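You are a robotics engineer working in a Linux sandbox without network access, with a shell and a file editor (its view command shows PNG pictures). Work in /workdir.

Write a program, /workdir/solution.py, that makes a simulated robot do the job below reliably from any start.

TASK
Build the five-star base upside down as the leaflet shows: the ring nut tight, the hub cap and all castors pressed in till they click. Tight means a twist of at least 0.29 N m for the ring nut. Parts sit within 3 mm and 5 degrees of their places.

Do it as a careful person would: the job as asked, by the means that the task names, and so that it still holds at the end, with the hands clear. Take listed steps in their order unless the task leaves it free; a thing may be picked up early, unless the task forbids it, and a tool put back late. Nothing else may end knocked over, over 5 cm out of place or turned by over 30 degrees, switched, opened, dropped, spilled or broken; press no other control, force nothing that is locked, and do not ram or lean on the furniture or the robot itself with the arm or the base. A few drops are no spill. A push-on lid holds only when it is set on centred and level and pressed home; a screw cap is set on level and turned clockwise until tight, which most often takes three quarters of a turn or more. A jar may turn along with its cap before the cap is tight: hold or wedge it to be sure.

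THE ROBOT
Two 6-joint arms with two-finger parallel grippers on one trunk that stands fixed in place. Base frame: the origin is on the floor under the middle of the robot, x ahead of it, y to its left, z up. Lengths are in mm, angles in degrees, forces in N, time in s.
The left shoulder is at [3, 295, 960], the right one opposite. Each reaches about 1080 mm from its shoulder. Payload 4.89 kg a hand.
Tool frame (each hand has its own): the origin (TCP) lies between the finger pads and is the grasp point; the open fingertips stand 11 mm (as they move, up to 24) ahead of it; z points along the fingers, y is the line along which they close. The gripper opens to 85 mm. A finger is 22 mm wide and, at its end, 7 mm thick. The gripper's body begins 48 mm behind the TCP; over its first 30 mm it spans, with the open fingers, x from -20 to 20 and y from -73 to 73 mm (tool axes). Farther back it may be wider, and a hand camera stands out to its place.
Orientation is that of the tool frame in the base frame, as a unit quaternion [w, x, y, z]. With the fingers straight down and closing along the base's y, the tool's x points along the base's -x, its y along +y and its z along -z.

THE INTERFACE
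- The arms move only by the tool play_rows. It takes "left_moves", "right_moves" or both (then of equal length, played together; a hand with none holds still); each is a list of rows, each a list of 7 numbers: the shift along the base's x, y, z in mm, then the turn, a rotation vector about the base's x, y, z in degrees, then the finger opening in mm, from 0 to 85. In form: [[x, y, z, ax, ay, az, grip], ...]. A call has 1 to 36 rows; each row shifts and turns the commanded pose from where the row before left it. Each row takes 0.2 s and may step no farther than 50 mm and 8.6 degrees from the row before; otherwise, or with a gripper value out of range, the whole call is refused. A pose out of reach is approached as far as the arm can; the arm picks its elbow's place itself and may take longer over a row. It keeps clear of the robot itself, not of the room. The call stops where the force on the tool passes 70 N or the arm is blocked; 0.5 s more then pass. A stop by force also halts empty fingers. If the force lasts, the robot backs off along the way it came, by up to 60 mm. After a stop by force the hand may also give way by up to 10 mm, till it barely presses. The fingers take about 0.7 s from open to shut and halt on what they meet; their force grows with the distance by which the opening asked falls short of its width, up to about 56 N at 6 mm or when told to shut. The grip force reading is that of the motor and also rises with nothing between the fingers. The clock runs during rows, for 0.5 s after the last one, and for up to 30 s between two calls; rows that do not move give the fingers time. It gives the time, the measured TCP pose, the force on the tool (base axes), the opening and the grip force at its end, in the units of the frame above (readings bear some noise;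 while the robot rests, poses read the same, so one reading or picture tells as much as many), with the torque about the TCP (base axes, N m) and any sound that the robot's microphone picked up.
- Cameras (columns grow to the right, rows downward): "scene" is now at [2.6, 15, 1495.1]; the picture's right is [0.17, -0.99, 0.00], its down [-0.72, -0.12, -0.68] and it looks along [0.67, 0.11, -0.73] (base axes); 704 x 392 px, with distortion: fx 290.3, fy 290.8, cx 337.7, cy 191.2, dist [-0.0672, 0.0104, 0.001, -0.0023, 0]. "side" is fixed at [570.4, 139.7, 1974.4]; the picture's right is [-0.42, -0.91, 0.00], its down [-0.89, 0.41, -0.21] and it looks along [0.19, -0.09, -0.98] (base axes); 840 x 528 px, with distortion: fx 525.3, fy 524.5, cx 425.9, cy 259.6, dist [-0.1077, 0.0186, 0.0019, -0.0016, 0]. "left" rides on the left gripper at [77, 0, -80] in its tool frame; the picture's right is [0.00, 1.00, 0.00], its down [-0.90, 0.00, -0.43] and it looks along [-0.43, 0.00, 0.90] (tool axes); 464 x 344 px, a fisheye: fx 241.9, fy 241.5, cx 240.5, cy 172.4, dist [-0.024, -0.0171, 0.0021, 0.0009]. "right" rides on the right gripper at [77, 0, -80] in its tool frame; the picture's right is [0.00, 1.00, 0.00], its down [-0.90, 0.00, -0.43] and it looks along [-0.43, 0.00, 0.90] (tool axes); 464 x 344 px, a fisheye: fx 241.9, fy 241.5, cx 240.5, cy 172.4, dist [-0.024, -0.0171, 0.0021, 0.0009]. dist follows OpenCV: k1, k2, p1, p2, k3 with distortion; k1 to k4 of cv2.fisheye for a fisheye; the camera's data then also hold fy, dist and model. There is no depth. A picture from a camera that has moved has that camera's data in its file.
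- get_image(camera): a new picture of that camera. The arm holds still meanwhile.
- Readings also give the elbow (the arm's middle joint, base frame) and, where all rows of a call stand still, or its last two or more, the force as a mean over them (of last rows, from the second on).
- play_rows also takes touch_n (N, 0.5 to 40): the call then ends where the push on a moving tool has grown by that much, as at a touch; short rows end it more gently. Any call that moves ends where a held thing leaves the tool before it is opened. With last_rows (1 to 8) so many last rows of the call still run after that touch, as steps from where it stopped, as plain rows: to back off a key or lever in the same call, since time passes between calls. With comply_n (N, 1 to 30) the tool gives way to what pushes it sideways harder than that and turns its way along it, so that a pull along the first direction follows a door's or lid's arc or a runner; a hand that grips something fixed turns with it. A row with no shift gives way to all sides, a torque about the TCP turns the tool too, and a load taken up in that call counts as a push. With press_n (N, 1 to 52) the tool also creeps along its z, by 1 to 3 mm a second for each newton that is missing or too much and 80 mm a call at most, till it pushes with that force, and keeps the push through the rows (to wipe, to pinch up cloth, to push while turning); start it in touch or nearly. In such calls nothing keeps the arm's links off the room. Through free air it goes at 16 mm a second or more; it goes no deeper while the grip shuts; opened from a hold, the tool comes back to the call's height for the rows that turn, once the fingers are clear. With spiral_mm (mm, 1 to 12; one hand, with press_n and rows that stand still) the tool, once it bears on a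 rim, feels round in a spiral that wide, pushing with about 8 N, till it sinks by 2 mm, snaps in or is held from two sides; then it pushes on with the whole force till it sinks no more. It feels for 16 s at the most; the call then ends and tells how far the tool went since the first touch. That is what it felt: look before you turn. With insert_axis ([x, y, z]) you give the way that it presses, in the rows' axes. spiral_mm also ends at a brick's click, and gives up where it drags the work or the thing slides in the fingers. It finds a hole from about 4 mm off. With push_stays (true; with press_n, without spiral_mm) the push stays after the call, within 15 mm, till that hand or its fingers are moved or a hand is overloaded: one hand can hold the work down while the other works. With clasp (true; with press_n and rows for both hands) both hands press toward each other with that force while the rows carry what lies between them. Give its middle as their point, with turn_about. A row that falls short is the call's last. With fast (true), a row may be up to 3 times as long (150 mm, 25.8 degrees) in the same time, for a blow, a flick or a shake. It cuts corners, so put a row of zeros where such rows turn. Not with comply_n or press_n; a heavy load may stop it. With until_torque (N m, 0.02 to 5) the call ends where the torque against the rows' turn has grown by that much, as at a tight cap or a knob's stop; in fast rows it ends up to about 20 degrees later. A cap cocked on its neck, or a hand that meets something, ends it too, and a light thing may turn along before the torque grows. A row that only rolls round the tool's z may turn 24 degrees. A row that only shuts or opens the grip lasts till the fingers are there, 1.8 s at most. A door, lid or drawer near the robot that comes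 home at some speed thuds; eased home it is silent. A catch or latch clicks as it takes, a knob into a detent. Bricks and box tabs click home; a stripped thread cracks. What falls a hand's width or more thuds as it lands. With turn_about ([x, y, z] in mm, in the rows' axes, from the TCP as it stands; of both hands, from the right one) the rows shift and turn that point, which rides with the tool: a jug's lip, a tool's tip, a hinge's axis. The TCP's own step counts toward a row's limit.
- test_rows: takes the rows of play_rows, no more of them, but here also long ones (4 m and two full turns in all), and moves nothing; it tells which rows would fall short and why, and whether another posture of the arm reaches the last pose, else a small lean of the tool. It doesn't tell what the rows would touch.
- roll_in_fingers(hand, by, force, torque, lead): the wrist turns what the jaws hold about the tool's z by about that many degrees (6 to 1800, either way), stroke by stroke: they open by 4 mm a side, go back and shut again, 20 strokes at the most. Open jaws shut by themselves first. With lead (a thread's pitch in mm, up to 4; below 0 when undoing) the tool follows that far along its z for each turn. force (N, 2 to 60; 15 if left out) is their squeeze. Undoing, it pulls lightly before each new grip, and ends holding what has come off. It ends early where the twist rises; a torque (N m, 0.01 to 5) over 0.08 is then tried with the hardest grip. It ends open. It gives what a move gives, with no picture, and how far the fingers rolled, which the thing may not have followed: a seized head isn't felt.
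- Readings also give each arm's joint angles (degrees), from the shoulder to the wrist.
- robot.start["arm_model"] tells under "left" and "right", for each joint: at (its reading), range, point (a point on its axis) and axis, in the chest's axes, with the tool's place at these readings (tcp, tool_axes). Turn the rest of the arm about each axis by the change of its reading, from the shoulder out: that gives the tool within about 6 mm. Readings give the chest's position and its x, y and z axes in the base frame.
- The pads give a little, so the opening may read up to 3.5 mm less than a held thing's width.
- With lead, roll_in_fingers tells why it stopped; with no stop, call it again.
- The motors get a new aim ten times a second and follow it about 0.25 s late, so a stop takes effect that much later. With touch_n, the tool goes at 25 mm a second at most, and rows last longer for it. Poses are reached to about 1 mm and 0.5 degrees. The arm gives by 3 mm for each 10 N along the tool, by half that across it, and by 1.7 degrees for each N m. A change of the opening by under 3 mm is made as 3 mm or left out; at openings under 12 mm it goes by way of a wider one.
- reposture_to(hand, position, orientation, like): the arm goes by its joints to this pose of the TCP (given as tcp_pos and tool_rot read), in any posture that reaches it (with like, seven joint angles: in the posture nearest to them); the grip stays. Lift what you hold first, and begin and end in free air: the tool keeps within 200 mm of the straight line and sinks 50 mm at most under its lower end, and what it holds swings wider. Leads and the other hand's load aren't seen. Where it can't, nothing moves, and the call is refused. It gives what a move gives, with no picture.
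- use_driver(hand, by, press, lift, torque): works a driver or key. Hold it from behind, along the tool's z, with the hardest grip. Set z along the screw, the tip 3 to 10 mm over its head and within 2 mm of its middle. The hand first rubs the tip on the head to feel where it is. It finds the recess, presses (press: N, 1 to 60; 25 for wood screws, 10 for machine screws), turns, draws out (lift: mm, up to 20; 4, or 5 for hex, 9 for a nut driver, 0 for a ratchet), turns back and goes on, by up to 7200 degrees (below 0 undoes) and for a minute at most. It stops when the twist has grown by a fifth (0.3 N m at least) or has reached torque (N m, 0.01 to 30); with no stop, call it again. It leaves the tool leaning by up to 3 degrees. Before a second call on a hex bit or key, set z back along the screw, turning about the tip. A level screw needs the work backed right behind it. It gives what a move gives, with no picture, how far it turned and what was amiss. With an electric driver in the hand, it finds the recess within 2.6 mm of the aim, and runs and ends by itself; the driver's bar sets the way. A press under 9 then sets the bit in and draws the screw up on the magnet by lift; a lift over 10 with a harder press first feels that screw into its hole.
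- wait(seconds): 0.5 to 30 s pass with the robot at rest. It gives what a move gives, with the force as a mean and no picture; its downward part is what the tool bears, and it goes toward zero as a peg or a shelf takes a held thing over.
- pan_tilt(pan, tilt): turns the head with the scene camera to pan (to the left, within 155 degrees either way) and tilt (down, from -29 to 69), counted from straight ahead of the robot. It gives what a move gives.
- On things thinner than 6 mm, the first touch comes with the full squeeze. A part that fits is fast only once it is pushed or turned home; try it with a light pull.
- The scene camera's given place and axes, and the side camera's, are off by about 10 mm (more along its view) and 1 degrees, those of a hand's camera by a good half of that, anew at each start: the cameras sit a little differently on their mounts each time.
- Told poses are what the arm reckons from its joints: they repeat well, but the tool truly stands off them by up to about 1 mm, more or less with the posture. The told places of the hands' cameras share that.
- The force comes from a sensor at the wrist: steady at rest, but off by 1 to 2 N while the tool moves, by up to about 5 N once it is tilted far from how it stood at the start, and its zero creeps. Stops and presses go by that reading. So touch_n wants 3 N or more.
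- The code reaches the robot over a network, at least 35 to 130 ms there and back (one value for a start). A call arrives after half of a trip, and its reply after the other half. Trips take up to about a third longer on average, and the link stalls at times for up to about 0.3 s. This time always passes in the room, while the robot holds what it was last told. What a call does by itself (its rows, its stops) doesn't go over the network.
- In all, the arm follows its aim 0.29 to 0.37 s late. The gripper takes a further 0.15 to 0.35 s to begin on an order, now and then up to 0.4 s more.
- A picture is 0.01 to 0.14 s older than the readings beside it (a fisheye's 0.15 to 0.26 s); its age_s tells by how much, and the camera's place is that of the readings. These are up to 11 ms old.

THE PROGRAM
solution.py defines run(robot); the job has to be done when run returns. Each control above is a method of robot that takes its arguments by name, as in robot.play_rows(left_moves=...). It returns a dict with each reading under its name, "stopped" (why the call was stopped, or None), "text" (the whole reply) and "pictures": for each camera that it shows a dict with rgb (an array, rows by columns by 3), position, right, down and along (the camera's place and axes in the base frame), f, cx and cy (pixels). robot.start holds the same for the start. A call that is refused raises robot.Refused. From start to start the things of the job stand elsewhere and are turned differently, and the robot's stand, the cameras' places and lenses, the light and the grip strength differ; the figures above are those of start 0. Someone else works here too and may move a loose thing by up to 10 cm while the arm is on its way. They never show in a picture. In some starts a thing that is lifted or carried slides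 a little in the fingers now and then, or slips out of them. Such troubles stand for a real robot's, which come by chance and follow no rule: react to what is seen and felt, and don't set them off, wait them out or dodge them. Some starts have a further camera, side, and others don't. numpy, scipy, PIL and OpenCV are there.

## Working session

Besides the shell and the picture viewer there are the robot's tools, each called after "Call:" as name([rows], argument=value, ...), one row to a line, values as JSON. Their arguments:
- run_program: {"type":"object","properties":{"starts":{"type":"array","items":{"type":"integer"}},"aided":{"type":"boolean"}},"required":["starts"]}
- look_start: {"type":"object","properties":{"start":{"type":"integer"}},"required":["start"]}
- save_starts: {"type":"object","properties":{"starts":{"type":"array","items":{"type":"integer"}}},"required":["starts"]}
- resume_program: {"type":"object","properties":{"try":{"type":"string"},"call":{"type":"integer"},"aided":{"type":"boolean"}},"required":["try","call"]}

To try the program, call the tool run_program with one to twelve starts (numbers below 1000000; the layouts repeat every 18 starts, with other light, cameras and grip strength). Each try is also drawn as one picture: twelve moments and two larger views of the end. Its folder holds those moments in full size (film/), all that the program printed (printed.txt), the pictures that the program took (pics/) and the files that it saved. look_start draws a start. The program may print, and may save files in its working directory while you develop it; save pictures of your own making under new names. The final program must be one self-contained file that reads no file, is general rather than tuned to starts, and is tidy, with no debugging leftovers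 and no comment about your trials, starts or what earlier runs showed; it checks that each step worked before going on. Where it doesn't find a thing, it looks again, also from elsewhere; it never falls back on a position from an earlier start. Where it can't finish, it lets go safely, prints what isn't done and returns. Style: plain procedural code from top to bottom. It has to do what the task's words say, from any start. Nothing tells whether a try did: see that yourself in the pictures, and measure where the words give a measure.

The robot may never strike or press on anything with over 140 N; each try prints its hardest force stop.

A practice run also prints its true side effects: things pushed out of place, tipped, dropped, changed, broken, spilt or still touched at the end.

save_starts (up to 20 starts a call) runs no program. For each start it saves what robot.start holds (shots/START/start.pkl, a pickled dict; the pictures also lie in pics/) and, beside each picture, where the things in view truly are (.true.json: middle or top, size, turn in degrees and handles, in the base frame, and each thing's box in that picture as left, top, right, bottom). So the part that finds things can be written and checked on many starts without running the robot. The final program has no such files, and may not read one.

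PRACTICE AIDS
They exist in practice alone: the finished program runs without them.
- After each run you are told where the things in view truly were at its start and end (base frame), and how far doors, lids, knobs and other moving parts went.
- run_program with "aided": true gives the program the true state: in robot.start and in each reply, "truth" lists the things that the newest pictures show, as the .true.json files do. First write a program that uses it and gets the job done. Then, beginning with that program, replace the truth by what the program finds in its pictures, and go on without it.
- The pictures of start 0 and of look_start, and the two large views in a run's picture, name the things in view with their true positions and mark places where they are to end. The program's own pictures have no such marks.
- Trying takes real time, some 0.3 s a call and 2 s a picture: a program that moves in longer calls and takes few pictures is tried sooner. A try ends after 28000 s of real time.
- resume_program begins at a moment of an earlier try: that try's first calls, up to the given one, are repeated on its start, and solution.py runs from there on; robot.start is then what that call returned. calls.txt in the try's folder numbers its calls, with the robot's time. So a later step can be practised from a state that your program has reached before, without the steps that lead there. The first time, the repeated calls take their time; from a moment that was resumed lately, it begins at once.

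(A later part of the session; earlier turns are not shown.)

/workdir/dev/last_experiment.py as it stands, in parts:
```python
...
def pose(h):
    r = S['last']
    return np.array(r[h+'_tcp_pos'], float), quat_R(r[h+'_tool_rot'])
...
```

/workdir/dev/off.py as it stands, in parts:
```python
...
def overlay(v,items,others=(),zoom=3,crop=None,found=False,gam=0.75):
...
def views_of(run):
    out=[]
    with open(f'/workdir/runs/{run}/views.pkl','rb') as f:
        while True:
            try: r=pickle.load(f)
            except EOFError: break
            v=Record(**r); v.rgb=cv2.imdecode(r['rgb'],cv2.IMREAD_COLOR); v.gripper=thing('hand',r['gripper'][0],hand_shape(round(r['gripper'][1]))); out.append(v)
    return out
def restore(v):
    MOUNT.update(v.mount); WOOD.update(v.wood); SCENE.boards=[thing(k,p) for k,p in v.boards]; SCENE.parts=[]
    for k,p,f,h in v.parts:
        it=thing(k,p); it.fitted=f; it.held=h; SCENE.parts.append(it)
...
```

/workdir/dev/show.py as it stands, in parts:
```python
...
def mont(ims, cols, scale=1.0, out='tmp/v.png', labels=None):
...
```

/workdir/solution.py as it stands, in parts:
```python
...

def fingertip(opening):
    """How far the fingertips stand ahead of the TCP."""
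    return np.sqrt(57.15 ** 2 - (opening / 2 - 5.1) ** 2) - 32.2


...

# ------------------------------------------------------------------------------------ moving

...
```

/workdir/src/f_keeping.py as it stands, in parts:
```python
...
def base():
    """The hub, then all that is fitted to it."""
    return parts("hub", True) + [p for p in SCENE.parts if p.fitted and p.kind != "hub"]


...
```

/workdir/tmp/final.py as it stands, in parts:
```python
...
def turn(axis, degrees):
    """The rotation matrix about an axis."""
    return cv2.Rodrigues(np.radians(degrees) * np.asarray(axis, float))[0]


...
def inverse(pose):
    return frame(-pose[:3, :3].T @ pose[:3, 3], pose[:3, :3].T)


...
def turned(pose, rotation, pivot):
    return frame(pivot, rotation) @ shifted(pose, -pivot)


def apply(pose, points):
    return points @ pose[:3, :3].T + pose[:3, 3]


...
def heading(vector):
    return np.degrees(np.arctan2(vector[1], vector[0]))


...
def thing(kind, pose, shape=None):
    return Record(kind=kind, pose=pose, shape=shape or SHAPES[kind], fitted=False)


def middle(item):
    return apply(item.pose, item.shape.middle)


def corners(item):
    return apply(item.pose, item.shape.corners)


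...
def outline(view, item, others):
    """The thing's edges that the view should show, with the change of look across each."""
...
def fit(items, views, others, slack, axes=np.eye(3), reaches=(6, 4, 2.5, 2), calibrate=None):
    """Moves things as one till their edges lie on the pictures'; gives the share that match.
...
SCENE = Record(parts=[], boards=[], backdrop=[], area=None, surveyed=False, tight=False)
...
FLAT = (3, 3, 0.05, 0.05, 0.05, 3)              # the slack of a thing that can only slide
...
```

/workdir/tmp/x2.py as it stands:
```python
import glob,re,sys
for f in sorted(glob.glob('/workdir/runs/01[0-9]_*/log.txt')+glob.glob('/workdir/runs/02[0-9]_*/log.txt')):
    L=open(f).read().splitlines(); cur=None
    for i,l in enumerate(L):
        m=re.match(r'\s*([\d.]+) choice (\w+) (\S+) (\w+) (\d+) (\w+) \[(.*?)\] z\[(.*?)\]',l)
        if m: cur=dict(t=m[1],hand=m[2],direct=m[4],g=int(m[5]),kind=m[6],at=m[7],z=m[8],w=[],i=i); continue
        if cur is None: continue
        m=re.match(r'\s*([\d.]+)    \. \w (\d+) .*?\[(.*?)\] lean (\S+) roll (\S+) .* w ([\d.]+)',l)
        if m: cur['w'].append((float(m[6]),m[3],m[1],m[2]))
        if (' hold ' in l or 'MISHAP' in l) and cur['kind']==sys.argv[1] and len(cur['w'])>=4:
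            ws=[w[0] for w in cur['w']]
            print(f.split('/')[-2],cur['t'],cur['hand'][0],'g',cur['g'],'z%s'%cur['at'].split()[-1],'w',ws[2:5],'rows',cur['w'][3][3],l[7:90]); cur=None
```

Call:
run_program(starts=[35,38,40,41])

```text
start 35: the program ran to its end; ended at 983 s after 473 calls; force stops 0; side effects: none; picture: runs/017_start35/film.png
truly, at the start (base frame, mm): star base hub middle [891.0, 217.0, 777.0], turned -114.0 degrees; star base leg middle [774.0, 765.0, 764.0], turned 0.0 degrees; castor bush middle [858.0, -6.0, 753.0], turned -150.0 degrees; star base leg middle [774.0, 703.0, 764.0], turned 0.0 degrees; castor bush middle [770.0, -81.0, 762.0], turned 22.0 degrees; star base leg middle [774.0, 641.0, 764.0], turned 0.0 degrees; castor bush middle [792.0, -21.0, 753.0], turned -42.0 degrees; star base leg middle [774.0, 579.0, 764.0], turned 0.0 degrees; castor bush middle [779.0, -284.0, 762.0], turned 29.0 degrees; star base leg middle [774.0, 517.0, 764.0], turned 0.0 degrees; castor bush middle [727.0, -252.0, 762.0], turned -93.0 degrees; clamp plate middle [985.0, 723.0, 758.0], turned -90.0 degrees; soft tread castor middle [822.0, -169.0, 771.0], turned -149.0 degrees; soft tread castor middle [675.0, -17.0, 762.0], turned -42.0 degrees; soft tread castor middle [851.0, -366.0, 771.0], turned -96.0 degrees; soft tread castor middle [929.0, -66.0, 771.0], turned -142.0 degrees
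truly, at the end (base frame, mm): star base hub middle [798.0, 222.0, 777.0], turned -82.0 degrees; star base leg middle [680.0, 284.0, 755.0], turned 152.0 degrees; castor bush middle [901.0, 18.0, 763.0], turned -176.0 degrees; star base leg middle [704.0, 127.0, 755.0], turned -135.0 degrees; castor bush middle [597.0, 328.0, 763.0], turned 58.0 degrees; star base leg middle [820.0, 354.0, 755.0], turned 81.0 degrees; castor bush middle [835.0, 447.0, 763.0], turned -17.0 degrees; star base leg middle [859.0, 102.0, 755.0], turned -63.0 degrees; castor bush middle [637.0, 61.0, 763.0], turned 50.0 degrees; star base leg middle [931.0, 242.0, 755.0], turned 9.0 degrees; castor bush middle [1024.0, 256.0, 763.0], turned -73.0 degrees; clamp plate middle [799.0, 222.0, 779.0], turned -114.0 degrees; soft tread castor middle [1030.0, 273.0, 797.0], turned 70.0 degrees; soft tread castor middle [646.0, 76.0, 797.0], turned 61.0 degrees; soft tread castor middle [587.0, 343.0, 797.0], turned 123.0 degrees; soft tread castor middle [833.0, 465.0, 797.0], turned 97.0 degrees
Mishap: the leg slipped out of the fingers.
Mishap: the castor slipped out of the fingers.
The base is built.
t 983.5

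start 38: the program ran to its end; ended at 1119 s after 533 calls; force stops 0; side effects: none; picture: runs/017_start38/film.png
truly, at the start (base frame, mm): star base hub middle [881.0, 151.0, 777.0], turned -119.0 degrees; star base leg middle [739.0, 730.0, 764.0], turned 0.0 degrees; castor bush middle [677.0, -256.0, 762.0], turned 128.0 degrees; star base leg middle [739.0, 668.0, 764.0], turned 0.0 degrees; castor bush middle [702.0, -165.0, 762.0], turned -22.0 degrees; star base leg middle [739.0, 606.0, 764.0], turned 0.0 degrees; castor bush middle [768.0, -46.0, 753.0], turned -67.0 degrees; star base leg middle [739.0, 544.0, 764.0], turned 0.0 degrees; castor bush middle [729.0, -305.0, 762.0], turned -9.0 degrees; star base leg middle [662.0, 387.0, 755.0], turned 136.0 degrees; castor bush middle [665.0, -363.0, 762.0], turned -56.0 degrees; clamp plate middle [950.0, 688.0, 758.0], turned -90.0 degrees; soft tread castor middle [622.0, -100.0, 762.0], turned 163.0 degrees; soft tread castor middle [788.0, -192.0, 771.0], turned -9.0 degrees; soft tread castor middle [890.0, -387.0, 771.0], turned -5.0 degrees; soft tread castor middle [933.0, -105.0, 763.0], turned -82.0 degrees
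truly, at the end (base frame, mm): star base hub middle [778.0, 174.0, 777.0], turned -87.0 degrees; star base leg middle [665.0, 246.0, 755.0], turned 148.0 degrees; castor bush middle [835.0, 395.0, 763.0], turned 130.0 degrees; star base leg middle [674.0, 89.0, 755.0], turned -141.0 degrees; castor bush middle [586.0, 296.0, 763.0], turned 53.0 degrees; star base leg middle [912.0, 181.0, 755.0], turned 3.0 degrees; castor bush middle [602.0, 29.0, 763.0], turned -56.0 degrees; star base leg middle [812.0, 304.0, 755.0], turned 76.0 degrees; castor bush middle [860.0, -39.0, 763.0], turned 8.0 degrees; star base leg middle [826.0, 49.0, 755.0], turned -69.0 degrees; castor bush middle [1006.0, 186.0, 763.0], turned -35.0 degrees; clamp plate middle [779.0, 174.0, 779.0], turned -135.0 degrees; soft tread castor middle [587.0, 314.0, 797.0], turned 88.0 degrees; soft tread castor middle [1007.0, 168.0, 797.0], turned -87.0 degrees; soft tread castor middle [835.0, 413.0, 797.0], turned 92.0 degrees; soft tread castor middle [858.0, -21.0, 797.0], turned 96.0 degrees
Mishap: the leg slipped out of the fingers.
Mishap: the leg doesn't sit right.
Mishap: the leg slipped out of the fingers.
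The base is built.
t 1118.6

start 40: the program ran to its end; ended at 1446 s after 634 calls; force stops 0; side effects: star castor2 on the floor; picture: runs/017_start40/film.png
truly, at the start (base frame, mm): star base hub middle [898.0, 255.0, 777.0], turned -76.0 degrees; star base leg middle [774.0, 836.0, 764.0], turned 0.0 degrees; castor bush middle [742.0, 60.0, 753.0], turned 93.0 degrees; star base leg middle [774.0, 774.0, 764.0], turned 0.0 degrees; castor bush middle [654.0, -138.0, 753.0], turned -66.0 degrees; star base leg middle [774.0, 712.0, 764.0], turned 0.0 degrees; castor bush middle [646.0, -80.0, 753.0], turned 108.0 degrees; star base leg middle [774.0, 650.0, 764.0], turned 0.0 degrees; castor bush middle [932.0, -266.0, 762.0], turned 79.0 degrees; star base leg middle [774.0, 588.0, 764.0], turned 0.0 degrees; castor bush middle [838.0, -349.0, 750.0], turned -73.0 degrees; clamp plate middle [985.0, 794.0, 758.0], turned -90.0 degrees; soft tread castor middle [778.0, -21.0, 771.0], turned -94.0 degrees; soft tread castor middle [820.0, -152.0, 793.0], turned -90.0 degrees; soft tread castor middle [697.0, -193.0, 771.0], turned 133.0 degrees; soft tread castor middle [938.0, 43.0, 762.0], turned -139.0 degrees
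truly, at the end (base frame, mm): star base hub middle [800.0, 312.0, 777.0], turned -92.0 degrees; star base leg middle [689.0, 237.0, 755.0], turned -146.0 degrees; castor bush middle [863.0, 93.0, 763.0], turned 102.0 degrees; star base leg middle [694.0, 394.0, 755.0], turned 142.0 degrees; castor bush middle [619.0, 452.0, 763.0], turned 7.0 degrees; star base leg middle [837.0, 183.0, 755.0], turned -74.0 degrees; castor bush middle [611.0, 184.0, 763.0], turned 131.0 degrees; star base leg middle [845.0, 438.0, 755.0], turned 70.0 degrees; castor bush middle [878.0, 527.0, 763.0], turned 130.0 degrees; star base leg middle [933.0, 308.0, 755.0], turned -2.0 degrees; castor bush middle [1027.0, 305.0, 763.0], turned 66.0 degrees; clamp plate middle [799.0, 312.0, 779.0], turned 103.0 degrees; soft tread castor middle [1032.0, 322.0, 797.0], turned 74.0 degrees; soft tread castor middle [626.0, 194.0, 797.0], turned 34.0 degrees; soft tread castor middle [1004.0, 371.0, 22.0], turned -56.0 degrees; soft tread castor middle [858.0, 110.0, 797.0], turned 106.0 degrees
Mishap: the castor slipped out of the fingers.
Mishap: no loose castor is in sight.
Mishap: no loose castor is in sight.
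Mishap: the castor isn't where it was.
Mishap: no loose castor is in sight.
Mishap: the castor isn't where it was.
ption, another exception occurred:

Traceback (most recent call last):
  File "solution.py", line 1863, in run
    try: plain_run(robot)
         ~~~~~~~~~^^^^^^^
  File "solution.py", line 1777, in run
    build()
    ~~~~~^^
  File "solution.py", line 1752, in build
    trace_mishap(mishap, step)  #DBG
    ~~~~~~~~~~~~^^^^^^^^^^^^^^
  File "solution.py", line 1806, in trace_mishap
    if not INJECT or step.kind not in ("bush", "castor", "cap"): raise KeyError("debug abort")
                                                                 ^^^^^^^^^^^^^^^^^^^^^^^^^^^^^
KeyError: 'debug abort'

t 1446.4

start 41: the program ran to its end; ended at 874 s after 419 calls; force stops 0; side effects: none; picture: runs/017_start41/film.png
truly, at the start (base frame, mm): star base hub middle [791.0, 230.0, 777.0], turned -80.0 degrees; star base leg middle [668.0, 801.0, 764.0], turned 0.0 degrees; castor bush middle [550.0, 25.0, 753.0], turned 72.0 degrees; star base leg middle [668.0, 739.0, 764.0], turned 0.0 degrees; castor bush middle [622.0, 25.0, 753.0], turned 135.0 degrees; star base leg middle [668.0, 677.0, 764.0], turned 0.0 degrees; castor bush middle [551.0, -154.0, 753.0], turned -97.0 degrees; star base leg middle [668.0, 615.0, 764.0], turned 0.0 degrees; castor bush middle [621.0, -195.0, 762.0], turned 49.0 degrees; star base leg middle [668.0, 553.0, 764.0], turned 0.0 degrees; castor bush middle [642.0, -252.0, 762.0], turned -153.0 degrees; clamp plate middle [879.0, 759.0, 758.0], turned -90.0 degrees; soft tread castor middle [671.0, -45.0, 771.0], turned 134.0 degrees; soft tread castor middle [702.0, -132.0, 771.0], turned -147.0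 degrees; soft tread castor middle [769.0, -335.0, 772.0], turned -39.0 degrees; soft tread castor middle [860.0, -11.0, 762.0], turned 173.0 degrees
truly, at the end (base frame, mm): star base hub middle [690.0, 258.0, 777.0], turned -84.0 degrees; star base leg middle [571.0, 321.0, 755.0], turned 153.0 degrees; castor bush middle [728.0, 483.0, 763.0], turned 131.0 degrees; star base leg middle [591.0, 166.0, 755.0], turned -137.0 degrees; castor bush middle [523.0, 102.0, 763.0], turned 157.0 degrees; star base leg middle [713.0, 390.0, 755.0], turned 81.0 degrees; castor bush middle [787.0, 52.0, 763.0], turned -87.0 degrees; star base leg middle [746.0, 137.0, 755.0], turned -64.0 degrees; castor bush middle [916.0, 290.0, 763.0], turned 137.0 degrees; star base leg middle [822.0, 276.0, 755.0], turned 9.0 degrees; castor bush middle [488.0, 365.0, 763.0], turned -94.0 degrees; clamp plate middle [690.0, 258.0, 779.0], turned -129.0 degrees; soft tread castor middle [797.0, 67.0, 797.0], turned 56.0 degrees; soft tread castor middle [727.0, 500.0, 797.0], turned 96.0 degrees; soft tread castor middle [474.0, 376.0, 797.0], turned 138.0 degrees; soft tread castor middle [917.0, 307.0, 797.0], turned 84.0 degrees
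The base is built.
t 873.9
```

```bash
cd /workdir; t=$(grep MISHAP runs/017_start40/log.txt | head -1 | awk '{print $1}'); awk -v t=$t '$1>t-45 && $1<t+60' runs/017_start40/log.txt | cut -c1-190 | grep -v -E "w 8[45]\.[0-9]  *$"; python3 tmp/x2.py castor | grep 017_ | cut -c1-140
```

```text
 808.9    . r 1 [ 898.7 -156.7  812.6] lean 50 roll -21 F [0.2 1.7 3.7] Mz -0.14 w 50.7  
 815.3    . r 28 [652.8 439.2 860.5] lean 49 roll -22 F [0.4 0.6 1.8] Mz 0.03 w 50.7  
 815.3    view 93 right
 815.3 hold 0.62 moved [-1.9  0.7  0.1] [-0.9  0.5  0.7]
 815.3 base 0.82 11 moved [-0.4 -0.3 -0. ] [-0.  -0.  -0.3]
 815.3 carrier 0.92 moved [-0.1 -0.3 -0. ] [0. 0. 0.]
 818.1    . r 5 [627.6 432.9 844.5] lean 49 roll -22 F [0.4 0.9 1.9] Mz 0.01 w 50.7  
 820.1    . r 13 touch_=5 [627.9 431.9 836.5] lean 49 roll -23 F [0.1 1.1 4. ] Mz -0.04 w 50.7 the force on the tool changed by as much 
 825.8    . r 3 press_=10 spiral=4 [626.5 431.5 818.1] lean 48 roll -23 F [0.8 1.3 5.4] Mz -0.02 w 50.7 it sank and bears again, or is held from the right tool went since the first touch: [-
 825.8 left 3.0 [-1.1 -0.6]
 827.5    . r 5 press_=25 [626.9 431.4 815.8] lean 49 roll -23 F [-0.5 -0.1 23. ] Mz -0.14 w 50.7  heard: snap
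 830.1    . r 1 [627.2 431.9 816. ] lean 48 roll -23 F [0.  0.8 2.8] Mz -0.02 w 65.6  
 831.1    . r 1 [616.7 416.1 819.4] lean 49 roll -23 F [0.2 0.6 2.3] Mz -0.01 w 65.6  
 833.7    view 94 right
 833.7 base 0.7 11 moved [-0.6 -1.1 -0. ] [-0.   0.  -0.2]
 833.7 confirm 0.81 moved [0.6 0.1 0.2] [-0.1  0.2 -0.4]
 833.7 choice right 12.3 False 48 castor [ 705.8 -179.5  769.6] z[0.73 0.69 0.01] yaw -46.7
 839.0    view 95 right
 841.3    view 96 right
 841.3 inspect 0.7 castor [ 706.1 -179.8  769.3] z[ 0.74  0.68 -0.  ] yaw -47.5 moved [ 0.2 -0.3 -0.2] [-0.9 -0.3 -0.9]
 841.3 choice right 12.3 False 48 castor [ 706.1 -179.8  769.3] z[ 0.74  0.68 -0.  ] yaw -47.5
 845.4    . r 5 [ 705.9 -179.7  814.1] lean 0 roll 56 F [-0.6  0.7  0.1] Mz 0.0 w 65.3  
 847.1    . r 5 touch_=5 [ 706.  -179.7  794.5] lean 0 roll 56 F [-0.6  0.7  0.2] Mz 0.0 w 65.3  
 849.3    . r 1 [ 706.  -179.2  796.5] lean 1 roll 56 F [-1.5  0.2  5.1] Mz -0.02 w 50.0  
 852.1    . r 17 [717.    9.4 832.9] lean 1 roll 35 F [-0.6  0.3 -0.1] Mz 0.0 w 27.2 the held thing left the tool; the comman heard: thud, thud, thud
 852.1 MISHAP the castor slipped out of the fingers | fitting 1 castor(s)
 854.0    . r 1 [717.    9.8 832.9] lean 1 roll 35 F [-0.8  0.6 -0.1] Mz -0.01 w 64.9  heard: thud
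 855.0    . r 1 [716.9   9.9 857.7] lean 1 roll 35 F [-0.8  0.6  0. ] Mz -0.03 w 64.9  
 856.7    . r 5 [716.5   9.8 927.6] lean 1 roll 35 F [-0.4  0.6 -0.4] Mz -0.02 w 64.9  
 860.4    . r 14 [ 560.5 -560.3  999.6] lean 0 roll 31 F [-0.4  0.6 -0.3] Mz -0.02 w 64.9  
 863.3    view 97 left
 865.6    view 98 left
 867.6    view 99 left
 870.1    view 100 left
 872.2    view 101 left
 879.1    view 102 right
 882.2    view 103 right
 884.3    view 104 right
 887.0    view 105 right
 889.2    view 106 right
 889.2 base 0.66 11 moved [ 0.  -0.7 -0. ] [0.  0.  0.6]
 889.2    search 0 0.09 castor [647.3 863.2 772.5] z[ 0.17 -0.98 -0.02] yaw 16.1
 889.2    search 0 0.13 castor [806.8 861.6 779.3] z[-0.48 -0.88 -0.03] yaw -23.0
 889.2    search 0 0.1 castor [776.4 858.9 776.9] z[-0.46 -0.89 -0.08] yaw 63.6
 889.2    search 0 0.11 castor [652.7 907.  769.9] z[ 0.04 -0.74  0.68] yaw 90.5
 889.2    search 0 0.13 castor [821.1 905.8 765.7] z[ 0.45 -0.89 -0.05] yaw 169.9
 889.2    search 0 0.08 castor [783.7 906.6 765.5] z[-0.47 -0.88 -0.05] yaw 10.4
 889.2    search 0 0.12 castor [631.6 862.1 799.3] z[0.01 0.   1.  ] yaw 96.5
 889.2 stock {'hub': 1, 'plate': 1, 'leg': 5, 'castor': 4, 'nut': 1, 'bush': 5, 'cap': 1}
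 910.3    view 107 left
017_start35 637.5 l g 14 z760.9 w [50.8, 50.4] rows 26 hold 0.73 moved [ 0.6  0.8 -2.2] [ 0.6 -3.3  0.6]
017_start35 679.9 r g 14 z770.2 w [50.8, 50.8] rows 32 hold 0.62 moved [-0.5 -0.6  1. ] [0.4 0.5 0.2]
017_start35 749.3 l g 14 z761.2 w [50.8, 50.8] rows 26 hold 0.74 moved [ 0.7  0.9 -0.4] [ 0.5 -0.1  0.4]
017_start35 787.0 l g 54 z767.3 w [49.6, 16.8] rows 24 MISHAP the castor slipped out of the fingers | fitting 2 castor(s)
017_start35 889.2 l g 14 z760.5 w [50.8, 50.8] rows 29 hold 0.7 moved [-0.3  0.7 -1. ] [ 0.5 -3.2 -0.5]
017_start35 950.5 l g 14 z760.7 w [50.8, 50.8] rows 21 hold 0.64 moved [ 1.1  0.6 -0.2] [ 0.4 -0.   0.1]
017_start38 839.9 r g 0 z807.9 w [43.6, 43.6] rows 27 hold 0.69 moved [-0.1 -1.3 -0.9] [0.3 1.3 0.5]
017_start38 875.5 r g 14 z766.3 w [50.8, 50.8] rows 35 hold 0.65 moved [-0.2  0.1 -0.1] [ 1.2  0.5 -0.1]
017_start38 947.0 l g 14 z760.5 w [50.8, 50.8] rows 22 hold 0.62 moved [ 1.1  1.4 -0.2] [0.2 0.  0.7]
017_start38 1016.8 l g 14 z761. w [50.8, 50.8] rows 21 hold 0.52 moved [0.8 0.2 0.8] [0.6 0.  0.1]
017_start38 1083.5 l g 15 z761.1 w [50.8, 50.8] rows 26 hold 0.65 moved [0.8 0.6 0.2] [ 0.2  0.4 -0.5]
017_start40 683.1 r g 0 z807.8 w [43.5, 43.2] rows 21 hold 0.7 moved [0.9 1.3 3.8] [ 0.2 -5.7  0.2]
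017_start40 721.7 l g 14 z769.6 w [50.7, 50.7] rows 32 hold 0.67 moved [ 2.  -0.2  0.3] [0.2 0.8 0.2]
017_start40 763.6 r g 14 z759.6 w [50.7, 50.7] rows 25 hold 0.65 moved [ 1.   0.9 -0.8] [0.6 0.1 1.3]
017_start40 798.4 r g 15 z807.4 w [50.7, 50.7] rows 28 hold 0.62 moved [-1.9  0.7  0.1] [-0.9  0.5  0.7]
017_start40 841.3 r g 48 z769.3 w [50.0, 27.2] rows 17 MISHAP the castor slipped out of the fingers | fitting 1 castor(s)
017_start40 1169.4 l g 0 z765.2 w [85.3, 85.3, 85.3] rows 10 MISHAP the castor isn't where it was | fitting 1 castor(s)
017_start40 1400.6 l g 0 z763.4 w [85.3, 85.3, 85.3] rows 8 MISHAP the castor isn't where it was | fitting 1 castor(s)
017_start41 607.4 r g 0 z808.2 w [43.7, 43.7] rows 21 hold 0.68 moved [ 0.6  0.3 -0.8] [-0.4  0.7  1.7]
017_start41 646.1 r g 14 z766.8 w [50.8, 50.8, 50.8] rows 36 hold 0.64 moved [1.  1.5 0.2] [ 0.2 -0.6  1.1]
017_start41 688.5 l g 14 z759.9 w [64.9, 50.8, 50.8] rows 1 hold 0.7 moved [ 1.   0.2 -0.1] [0.2 0.2 0.1]
017_start41 762.1 l g 14 z760.9 w [50.8, 50.8] rows 20 hold 0.6 moved [-0.5 -0.8 -0.1] [-0.2  0.3  0.4]
017_start41 841.4 l g 14 z761.4 w [50.8, 50.8] rows 27 hold 0.63 moved [-0.4  0.2  0.3] [ 0.7 -1.5  0.6]
```

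View /workdir/runs/017_start40/film.png

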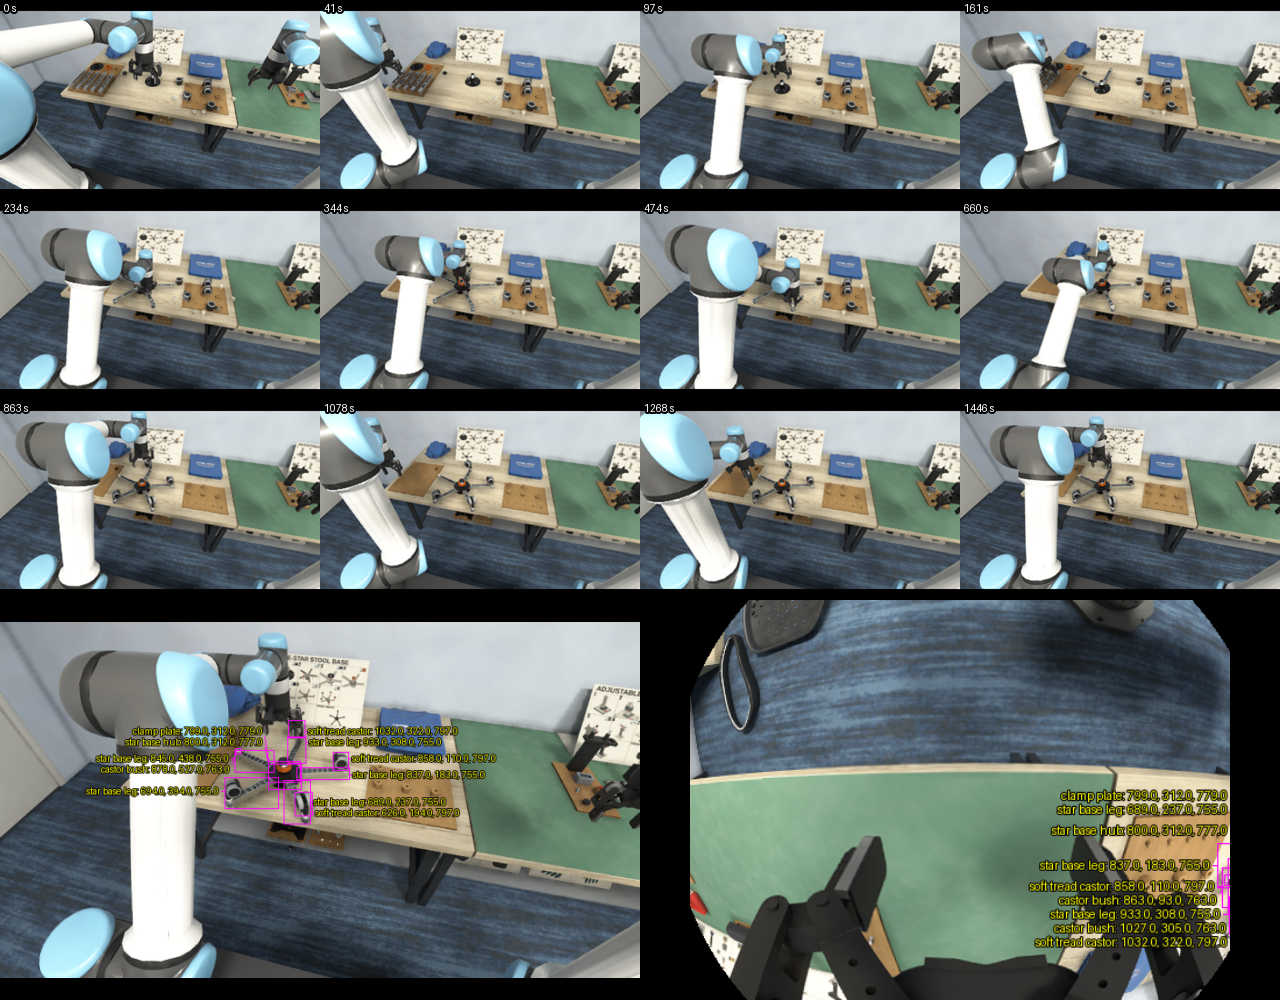

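```bash
cd /workdir && cat > tmp/x5.py <<'E'
import glob,re,sys,collections,numpy as np
tot=collections.defaultdict(lambda:[0,0,set()])
for f in sorted(glob.glob('/workdir/runs/01[2-9]_*/log.txt')+glob.glob('/workdir/runs/02[0-9]_*/log.txt')):
    run=f.split('/')[-2]; src=open(f.replace('log.txt','solution.py')).read(); ns={}
    exec(src[:src.index('# ------------------------------------------------------------------------------------ moving')],ns)
    L=open(f).read().splitlines(); cur=None; prev=None; held=None; lifts=0; slid=0
    for l in L:
        m=re.match(r'\s*([\d.]+) choice (\w+) (\S+) (\w+) (\d+) (\w+)',l)
        if m: cur=(m[6],int(m[5]),m[4]); held=None; continue
        m=re.match(r'\s*([\d.]+)    \. \w (\d+) (.*?)\[(.*?)\] lean (\S+) roll (\S+) .* w ([\d.]+)(.*)',l)
        if m:
            t,n,w=float(m[1]),int(m[2]),float(m[7])
            if cur and prev and n==1 and not m[3] and w<prev[2]-3 and w>8: held=(t,np.array(m[4].split(),float))
            elif held and n>3 and cur:
                g=ns['GRIPS'][cur[0]][cur[1]]; tag=cur[0]
                if tag=='castor':
                    P=ns['apply'](g.pose,np.array([(x,0,ns['fingertip'](g.width)) for x in (-11,11)])); s=np.sign(g.pose[1,2])
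                    tag+=' faces' if abs(g.pose[1,1])>.9 else ' treads deep' if (P[:,1]*s).max()>5 else ' treads shallow'
                lifts+=1; tot[tag][0]+=1
                if 'left the tool' in m[8] or w<8:
                    tot[tag][1]+=1; print(run,t,'lift',lifts,tag,cur[1],'after %.1f s'%(t-held[0]),'rows',n,'moved',np.array(m[4].split(),float)-held[1],m[8][-40:])
                held=None; cur=None
            prev=(t,n,w)
for k,v in tot.items(): print(k,v[:2])
E
python3 tmp/x5.py; for s in 35 38 40 41; do echo $s; grep " hold " runs/017_start$s/log.txt | awk '{print}' | python3 -c "
import sys,re
for l in sys.stdin:
    v=[float(x) for x in re.findall(r'-?\d+\.\d*',l)]
    if max(map(abs,v[2:5]))>2.8 or max(map(abs,v[5:8]))>1.8: print('   ',l.strip())"; done
```

```text
012_start18 641.3 lift 16 castor faces 0 after 3.0 s rows 26 moved [-68.  125.6  46.2] he held thing left the tool; the comman 
012_start22 91.1 lift 1 hub 0 after 2.2 s rows 10 moved [-99.9  59.1  23.2] he held thing left the tool; the comman 
013_start39 92.3 lift 1 hub 115 after 2.7 s rows 10 moved [-66.3 -75.2  32.5] he held thing left the tool; the comman 
013_start39 1733.7 lift 29 castor treads deep 122 after 2.2 s rows 18 moved [-14.   61.6  39.4] he held thing left the tool; the comman 
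016_start35 678.7 lift 17 castor treads deep 114 after 2.6 s rows 21 moved [-25.1 147.8  46.7] he held thing left the tool; the comman 
017_start35 230.9 lift 6 leg 0 after 2.3 s rows 33 moved [-11.8 -80.7  23.7] he held thing left the tool; the comman 
017_start35 798.8 lift 20 castor treads shallow 54 after 1.7 s rows 24 moved [-27.7  27.7  56.5] he held thing left the tool; the comman 
017_start38 115.5 lift 2 leg 0 after 1.5 s rows 22 moved [ 15.5 -32.3  23.6] he held thing left the tool; the comman 
017_start38 302.2 lift 6 leg 2 after 1.9 s rows 30 moved [ 10.2 -70.3  25.3] he held thing left the tool; the comman 
017_start40 852.1 lift 21 castor treads shallow 48 after 2.8 s rows 17 moved [ 11.  188.6  36.4] tool; the comman heard: thud, thud, thud
hub [25, 2]
leg [112, 3]
plate [17, 0]
nut [17, 0]
cap [19, 0]
bush [94, 0]
castor faces [25, 1]
castor treads deep [81, 2]
castor treads shallow [12, 2]
35
    120.9 hold 0.87 moved [ 3.1  0.1 -1.6] [-0.  3.  0.]
    652.3 hold 0.73 moved [ 0.6  0.8 -2.2] [ 0.6 -3.3  0.6]
    904.3 hold 0.7 moved [-0.3  0.7 -1. ] [ 0.5 -3.2 -0.5]
38
    816.6 hold 0.58 moved [ 2.7  0.1 -2.1] [-0.   7.3  0. ]
40
    114.9 hold 0.8 moved [ 3.   0.5 -3.9] [0.  3.7 0.1]
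    172.9 hold 0.89 moved [ 2.5 -0.1 -1.8] [-0.1  3.1 -0.1]
    267.6 hold 0.91 moved [ 0.9 -0.1  3.4] [0.  1.9 0. ]
    696.2 hold 0.7 moved [0.9 1.3 3.8] [ 0.2 -5.7  0.2]
41
```

```bash
cd /workdir && for r in 012_start18:641 013_start39:1733 017_start35:798 017_start35:230 017_start38:115 017_start38:302; do run=${r%:*}; t=${r#*:}; echo == $run; awk -v t=$t '$1>t-4 && $1<t+50' runs/$run/log.txt | grep -E "left the tool|MISHAP|search 0 0.[3-9]|search 33 0.[3-9]|heard|seat 0.[4-9]| \. . 1 .* w [0-5][0-9]\." | cut -c1-170 | head -8; done; grep -h "side effects" -r runs/01*/printed.txt | head; ls runs/017_start40/film runs/017_start40/pics | head -30
```

```text
== 012_start18
 638.3    . r 1 [ 791.5 -315.7  810.9] lean 3 roll -143 F [ 0.4 -0.1 -1.1] Mz -0.02 w 43.2  
 641.3    . r 26 [ 723.5 -190.1  857.1] lean 2 roll -82 F [ 0.2  0.2 -1.2] Mz -0.01 w 23.6 the held thing left the tool; the comman 
 641.3 MISHAP the castor slipped out of the fingers
 643.0    . r 1 [ 723.5 -190.3  857.1] lean 2 roll -82 F [ 0.6 -0.3 -1.3] Mz 0.0 w 55.6  
 643.8    . r 1 [ 723.2 -191.3  882.3] lean 2 roll -82 F [ 1.  -0.3 -1. ] Mz 0.02 w 55.6  
 673.9    search 0 0.55 castor [ 719.5 -347.3  775.2] z[ 0.18  0.98 -0.05] yaw -93.4
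== 013_start39
1731.5    . r 1 [ 660.6 -291.6  802.7] lean 0 roll -30 F [-0.1  0.   3.9] Mz -0.01 w 51.4  
1733.7    . r 18 [ 646.6 -230.   842.1] lean 3 roll -23 F [-0.1  0.2  0.4] Mz -0.03 w 17.8 the held thing left the tool; the comman 
1733.7 MISHAP the castor slipped out of the fingers | fitting 2 castor(s)
1771.2    search 0 0.62 castor [ 673.2 -310.   769.5] z[-0.11 -0.99 -0.02] yaw 173.6
== 017_start35
 797.1    . l 1 [914.5 -45.5 793.5] lean 28 roll -6 F [0.1 1.4 2.1] Mz -0.06 w 49.6  
 798.8    . l 24 [886.8 -17.8 850. ] lean 26 roll -16 F [0.2 2.3 1.7] Mz -0.09 w 16.8 the held thing left the tool; the comman 
 798.8 MISHAP the castor slipped out of the fingers | fitting 2 castor(s)
 828.9    search 0 0.46 castor [943.3 -38.9 761.4] z[-0.89 -0.44  0.08] yaw 116.5
== 017_start35
 228.6    . l 1 [761.4 765.8 782.2] lean 0 roll -36 F [-0.5  0.   0.4] Mz -0.02 w 28.0  
 230.9    . l 33 [749.6 685.1 805.9] lean 0 roll -5 F [ 0.4  0.3 -0.5] Mz -0.01 w 0.0 the held thing left the tool; the comman 
 230.9 MISHAP the leg slipped out of the fingers | fitting 1 leg(s)
 232.3    . l 1 [749.3 685.1 805.8] lean 0 roll -5 F [ 0.1  0.7 -0.6] Mz -0.01 w 38.8  
 233.2    . l 1 [749.5 685.1 830.8] lean 0 roll -5 F [ 0.1  0.2 -1.2] Mz -0.02 w 38.8  
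 262.1    search 0 0.76 leg [768.3 743.7 764. ] z[-0.  0.  1.] yaw 9.2
== 017_start38
 114.0    . l 1 [726.2 544.7 782.4] lean 0 roll -22 F [-1.4 -0.4 -0.1] Mz 0.01 w 27.9  
 115.5    . l 22 [741.7 512.4 806. ] lean 0 roll -19 F [ 0.1 -0.4 -0.2] Mz 0.01 w 0.0 the held thing left the tool; the comman 
 115.5 MISHAP the leg slipped out of the fingers | fitting 5 leg(s)
 117.0    . l 1 [741.4 512.5 806. ] lean 0 roll -19 F [-1.  -0.3 -0.2] Mz -0.01 w 38.7  
 117.8    . l 1 [742.  512.  831.6] lean 0 roll -19 F [-0.7 -1.6 -0.4] Mz 0.0 w 38.7  
 146.9    search 0 0.77 leg [737.7 545.7 763.9] z[-0. -0.  1.] yaw 0.4
== 017_start38
 300.3    . l 1 [729.6 731.2 784.8] lean 15 roll -32 F [-0.1 -0.1  0.3] Mz 0.01 w 27.9  
 302.2    . l 30 [739.8 660.9 810.1] lean 14 roll -33 F [-0.9 -0.3 -1. ] Mz 0.01 w 0.0 the held thing left the tool; the comman 
 302.2 MISHAP the leg slipped out of the fingers | fitting 3 leg(s)
 303.7    . l 1 [739.6 662.  809.9] lean 14 roll -33 F [-0.2  0.5 -0.4] Mz 0.05 w 38.7  
 304.5    . l 1 [746.  660.3 833.6] lean 14 roll -33 F [-1.   0.2 -0.6] Mz 0.02 w 38.7  
 334.2    search 0 0.8 leg [734.6 731.9 763.9] z[0. 0. 1.] yaw 0.4
runs/017_start40/film:
00_0s.png
01_41s.png
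02_97s.png
03_161s.png
04_234s.png
05_344s.png
06_474s.png
07_660s.png
08_863s.png
09_1078s.png
10_1268s.png
11_1446s.png

runs/017_start40/pics:
000_left.json
000_left.png
000_right.json
000_right.png
000_scene.json
000_scene.png
000_side.json
000_side.png
003_left.json
003_left.png
006_left.json
006_left.png
008_left.json
008_left.png
010_left.json
```

```bash
cd /workdir && grep -v -E "   \. |   view" runs/017_start38/log.txt | awk '$1>100 && $1<480' | cut -c1-150 | grep -v -E "check 0.[5-9]"
```

```text
 101.0 inspect 0.82 hub [776.9 176.  776.7] z[-0.  0.  1.] yaw 75.2 moved [ 0.6 -0.1  0. ] [-0.  -0.   0.2]
 101.0 choice left 0.0 True 0 leg [738. 545. 764.] z[ 0. -0.  1.] yaw -0.2
 108.3 inspect 0.86 leg [738.2 545.1 763.9] z[-0. -0.  1.] yaw 0.1 moved [ 0.2 -0.4 -0. ] [ 0.  -0.   0.3]
 108.3 choice left 0.0 True 0 leg [738.2 545.1 763.9] z[-0. -0.  1.] yaw 0.1
 115.5 MISHAP the leg slipped out of the fingers | fitting 5 leg(s)
 146.9 base 0.87 11 moved [ 0.4 -0.5  0. ] [ 0. -0.  0.]
 146.9    search 0 0.77 leg [737.7 545.7 763.9] z[-0. -0.  1.] yaw 0.4
 146.9 stock {'hub': 1, 'plate': 1, 'leg': 5, 'castor': 5, 'nut': 1, 'bush': 5, 'cap': 1}
 146.9 choice left 0.5 True 2 leg [737.7 545.7 763.9] z[-0. -0.  1.] yaw 0.4
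 165.3 inspect 0.85 leg [737.6 546.1 763.9] z[-0. -0.  1.] yaw 0.4 moved [-0.1  0.2 -0. ] [ 0.  -0.   0.1]
 165.3 choice left 0.5 True 2 leg [737.6 546.1 763.9] z[-0. -0.  1.] yaw 0.4
 176.5 hold 0.77 moved [-0.5  0.8  0. ] [ 0.1 -0.2  0.2]
 176.5 base 0.84 11 moved [-1.2 -0.4  0. ] [ 0.  -0.   0.1]
 176.5 carrier 0.84 moved [-0. -0.  0.] [ 0. -0. -0.]
 182.6 left 0.0 [ 0.3 -0.1]
 186.6 base 0.94 11 moved [0.3 0.2 0. ] [ 0. -0.  0.]
 186.6 confirm 0.82 moved [ 0.4 -0.3 -0.4] [ 0.1 -0.  -0. ]
 186.6 choice left 0.7 True 1 leg [738.2 606.9 763.9] z[-0. -0.  1.] yaw -0.0
 193.4 inspect 0.89 leg [738.2 607.1 763.9] z[-0. -0.  1.] yaw 0.1 moved [ 0.  0. -0.] [ 0.  -0.   0.1]
 193.4 choice left 0.7 True 1 leg [738.2 607.1 763.9] z[-0. -0.  1.] yaw 0.1
 204.8 hold 0.9 moved [0.3 1.3 0.2] [0.2 0.  0.2]
 204.8 base 0.74 11 moved [ 0.1  0.8 -0. ] [ 0.  0. -0.]
 204.8 carrier 0.77 moved [ 0.   0.1 -0. ] [0. 0. 0.]
 210.8 left -0.1 [ 0.2 -0.3]
 215.3 base 0.66 11 moved [ 0.2 -0.8  0. ] [-0.  -0.  10.3]
 215.3 confirm 0.05 moved [-0.2  1.9  0.1] [-0.   0.  -0.9]
 215.3 MISHAP the leg doesn't sit right | fitting 4 leg(s)
 245.0 base 0.72 11 moved [ 1.3 -0.2 -0. ] [-0.  -0.  -9.5]
 245.0    check 0.43 leg [930.8 183.3 754.9] z[-0. -0.  1.] yaw 3.2
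 245.0 stock {'hub': 1, 'plate': 1, 'leg': 5, 'castor': 5, 'nut': 1, 'bush': 5, 'cap': 1}
 245.0 choice left 0.8 True 2 leg [738.1 669.4 764. ] z[ 0. -0.  1.] yaw 0.1
 264.9 inspect 0.88 leg [737.9 669.2 764. ] z[ 0. -0.  1.] yaw 0.1 moved [-0.2 -0.1  0. ] [ 0. -0. -0.]
 264.9 choice left 0.8 True 2 leg [737.9 669.2 764. ] z[ 0. -0.  1.] yaw 0.1
 276.5 hold 0.83 moved [ 0.3 -0.3  0.1] [-0.1 -0.1  0.2]
 276.5 base 0.87 11 moved [-0.   0.9  0. ] [ 0.   0.  -0.6]
 276.5 carrier 0.87 moved [-0.  0.  0.] [ 0.  0. -0.]
 282.5 left 0.2 [0.4 0.4]
 287.2 base 0.99 11 moved [ 0.2 -0.3  0. ] [-0. -0.  0.]
 287.2 confirm 0.97 moved [ 0.5  0.3 -0.4] [-0.1  0.1 -0.3]
 287.2 choice left 0.8 True 2 leg [738.2 731.3 763.9] z[0. 0. 1.] yaw 0.1
 294.4 inspect 0.89 leg [738.1 731.1 763.9] z[-0. -0.  1.] yaw 0.1 moved [-0.1 -0.2 -0. ] [ 0. -0. -0.]
 294.4 choice left 0.8 True 2 leg [738.1 731.1 763.9] z[-0. -0.  1.] yaw 0.1
 302.2 MISHAP the leg slipped out of the fingers | fitting 3 leg(s)
 334.2 base 0.84 11 moved [-0.3 -0.4 -0. ] [-0.  -0.   0.1]
 334.2    search 0 0.8 leg [734.6 731.9 763.9] z[0. 0. 1.] yaw 0.4
 334.2 stock {'hub': 1, 'plate': 1, 'leg': 5, 'castor': 5, 'nut': 1, 'bush': 5, 'cap': 1}
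 334.2 choice left 1.9 True 4 leg [734.6 731.9 763.9] z[0. 0. 1.] yaw 0.4
 353.2 inspect 0.87 leg [734.8 731.8 763.9] z[-0. -0.  1.] yaw 0.4 moved [ 0.2 -0.1 -0. ] [ 0. -0.  0.]
 353.2 choice left 1.9 True 4 leg [734.8 731.8 763.9] z[-0. -0.  1.] yaw 0.4
 367.0 hold 0.79 moved [-0.3  0.2  0. ] [-0.  -0.1  0. ]
 367.0 base 0.93 11 moved [ 0.4 -0.3 -0. ] [-0.  -0.   0.1]
 367.0 carrier 0.77 moved [ 0.3 -0.1  0. ] [-0.  -0.  -0.1]
 373.1 left 0.1 [ 0.2 -0.3]
 377.2 base 0.89 11 moved [-0.   0.1 -0. ] [-0. -0. -0.]
 377.2 confirm 0.83 moved [ 0.1 -0.2 -0.1] [ 0.4 -0.2 -0.3]
 377.2 choice left 2.0 True 14 leg [912.  183.3 754.9] z[0. 0. 1.] yaw 3.2
 385.6 inspect 0.9 leg [911.2 184.  754.9] z[0. 0. 1.] yaw 3.3 moved [-0.9  0.6  0. ] [-0.   0.   0.1]
 385.6 choice left 2.0 True 14 leg [911.2 184.  754.9] z[0. 0. 1.] yaw 3.3
 395.0 hold 0.92 moved [0.  0.1 0.1] [ 0.1  0.1 -0.2]
 395.0 base 0.82 11 moved [-1.5  0.9 -0. ] [-0.  0.  0.]
 395.0 carrier 0.73 moved [0.1 0.2 0. ] [-0.   0.  -0.2]
 401.3 left -0.2 [-0.6 -0.4]
 405.8 base 0.67 11 moved [ 0.1 -0.6 -0. ] [-0.   0.  -0.2]
 405.8 confirm 0.93 moved [-0.4 -0.3 -0.2] [-0.8  0.   0.3]
 405.8 choice left 2.7 True 14 leg [662.5 387.6 754.9] z[-0.  0.  1.] yaw 135.9
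 412.2 inspect 0.04 leg [647.  370.9 754.5] z[ 0. -0.  1.] yaw 136.4 moved [-15.  -16.1  -0.7] [0.2 0.1 0.4]
 416.6    search 0 0.83 leg [666.7 321.6 754.9] z[-0.  0.  1.] yaw 133.8
 416.6 choice left 3.4 True 14 leg [666.7 321.6 754.9] z[-0.  0.  1.] yaw 133.8
 422.9 inspect 0.82 leg [666.3 321.6 755. ] z[-0. -0.  1.] yaw 133.8 moved [-0.4 -0.   0. ] [ 0.  0. -0.]
 422.9 choice left 3.4 True 14 leg [666.3 321.6 755. ] z[-0. -0.  1.] yaw 133.8
 436.9 hold 0.95 moved [1.1 0.3 0.7] [0.1 0.  0.1]
 436.9 base 0.66 11 moved [-0.   0.2 -0. ] [0.  0.  0.1]
 436.9 carrier 0.6 moved [-0.3  0.4 -0. ] [ 0.  0. -0.]
 443.0 left -0.6 [0.3 0.2]
 447.7 base 0.93 11 moved [ 0.7  0.2 -0. ] [ 0. -0.  0.]
 447.7 confirm 0.98 moved [-0.1 -0.1 -0.2] [ 0.   0.1 -0. ]
 447.7 choice left 1.4 True 1 plate [948.9 689.2 757.9] z[0. 0. 1.] yaw 1.3
 454.4 inspect 0.89 plate [949.  689.  757.9] z[-0. -0.  1.] yaw 1.1 moved [ 0.1 -0.2 -0. ] [ 0.  -0.  -0.2]
 454.4 choice left 1.4 True 1 plate [949.  689.  757.9] z[-0. -0.  1.] yaw 1.1
 465.6 hold 0.8 moved [ 0.1  0.8 -0.1] [-0.  -0.3 -0. ]
 465.6 base 0.95 11 moved [-0.2 -0.  -0. ] [0.  0.  0.1]
 465.6 carrier 0.91 moved [ 0.5 -0.3  0. ] [-0.  0. -0.]
 475.7 left 0.1 [-0.1  0.3]
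 479.8 base 0.88 11 moved [ 0.3 -0.1 -0. ] [-0.   0.  -0.1]
 479.8 confirm 0.9 moved [-0.2  0.3  0.3] [ 0.  -0.1 -0. ]
 479.8 choice left 0.4 True 0 nut [952.1 400.3 748.9] z[ 0. -0.  1.] yaw 5.2
```

```bash
cd /workdir && awk '$1>204 && $1<216 && $2=="view"' runs/017_start38/log.txt; cat > tmp/x6.py <<'E'
exec(open('dev/off.py').read())
V=views_of('017_start40'); restore(V[96]); b=SCENE.boards[1]; print(b.pose[:3,3],heading(b.pose[:3,0]))
for p in b.shape.prisms[1:]: print(apply(b.pose,p.corners.mean(0)),end=' ')
print()
ims=[overlay(V[96],[],zoom=2),overlay(V[106],[],zoom=2)]
V=views_of('017_start38'); i=int(sys.argv[1]); v=V[i]; restore(v)
fitted=base(); loose=[p for p in SCENE.parts if not p.fitted]
ims.append(overlay(v,SCENE.parts,zoom=2))
for yaw in (0, 1.5, -1.5, 3, -3, 5, -5, 7, -7, 10, -10):
    move=turned(np.eye(4), turn(Z, yaw), middle(base()[0])); rival=[thing(p.kind, move @ p.pose) for p in fitted]
    s=fit(rival,[v],loose+rival,FLAT,reaches=(8,4,2)); print(yaw,round(s,2),round(heading((rival[0].pose@inverse(fitted[0].pose))[:3,0]),1),[round(outline(v,r,loose+rival).weight.sum()) for r in rival])
    if yaw==10: ims.append(overlay(v,rival,rival+loose,zoom=2))
mont(ims,2)
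E
python3 tmp/x6.py $(awk '$1>210 && $1<216 && $2=="view"{print $3}' runs/017_start38/log.txt)
```

```text
 204.8    view 38 left
 215.3    view 39 left
[ 807. -148.  740.] 0.0
[902. -35. 760.] [ 902. -135.  760.] [817. -35. 760.] [ 817. -135.  760.] [ 817. -235.  760.] [ 727. -258.  758.] [ 727. -202.  758.] [ 727. -146.  758.] [727. -90. 758.] [727. -34. 758.] 
0 0.64 0.3 [33, 32]
1.5 0.64 0.3 [33, 32]
-1.5 0.64 0.3 [33, 32]
3 0.57 3.6 [35, 14]
-3 0.33 -2.5 [36, 53]
5 0.58 4.3 [36, 10]
-5 0.26 -4.8 [34, 72]
7 0.65 6.6 [33, 4]
-7 0.22 -7.8 [34, 104]
10 0.67 10.3 [36, 1]
-10 0.19 -9.8 [34, 138]
```

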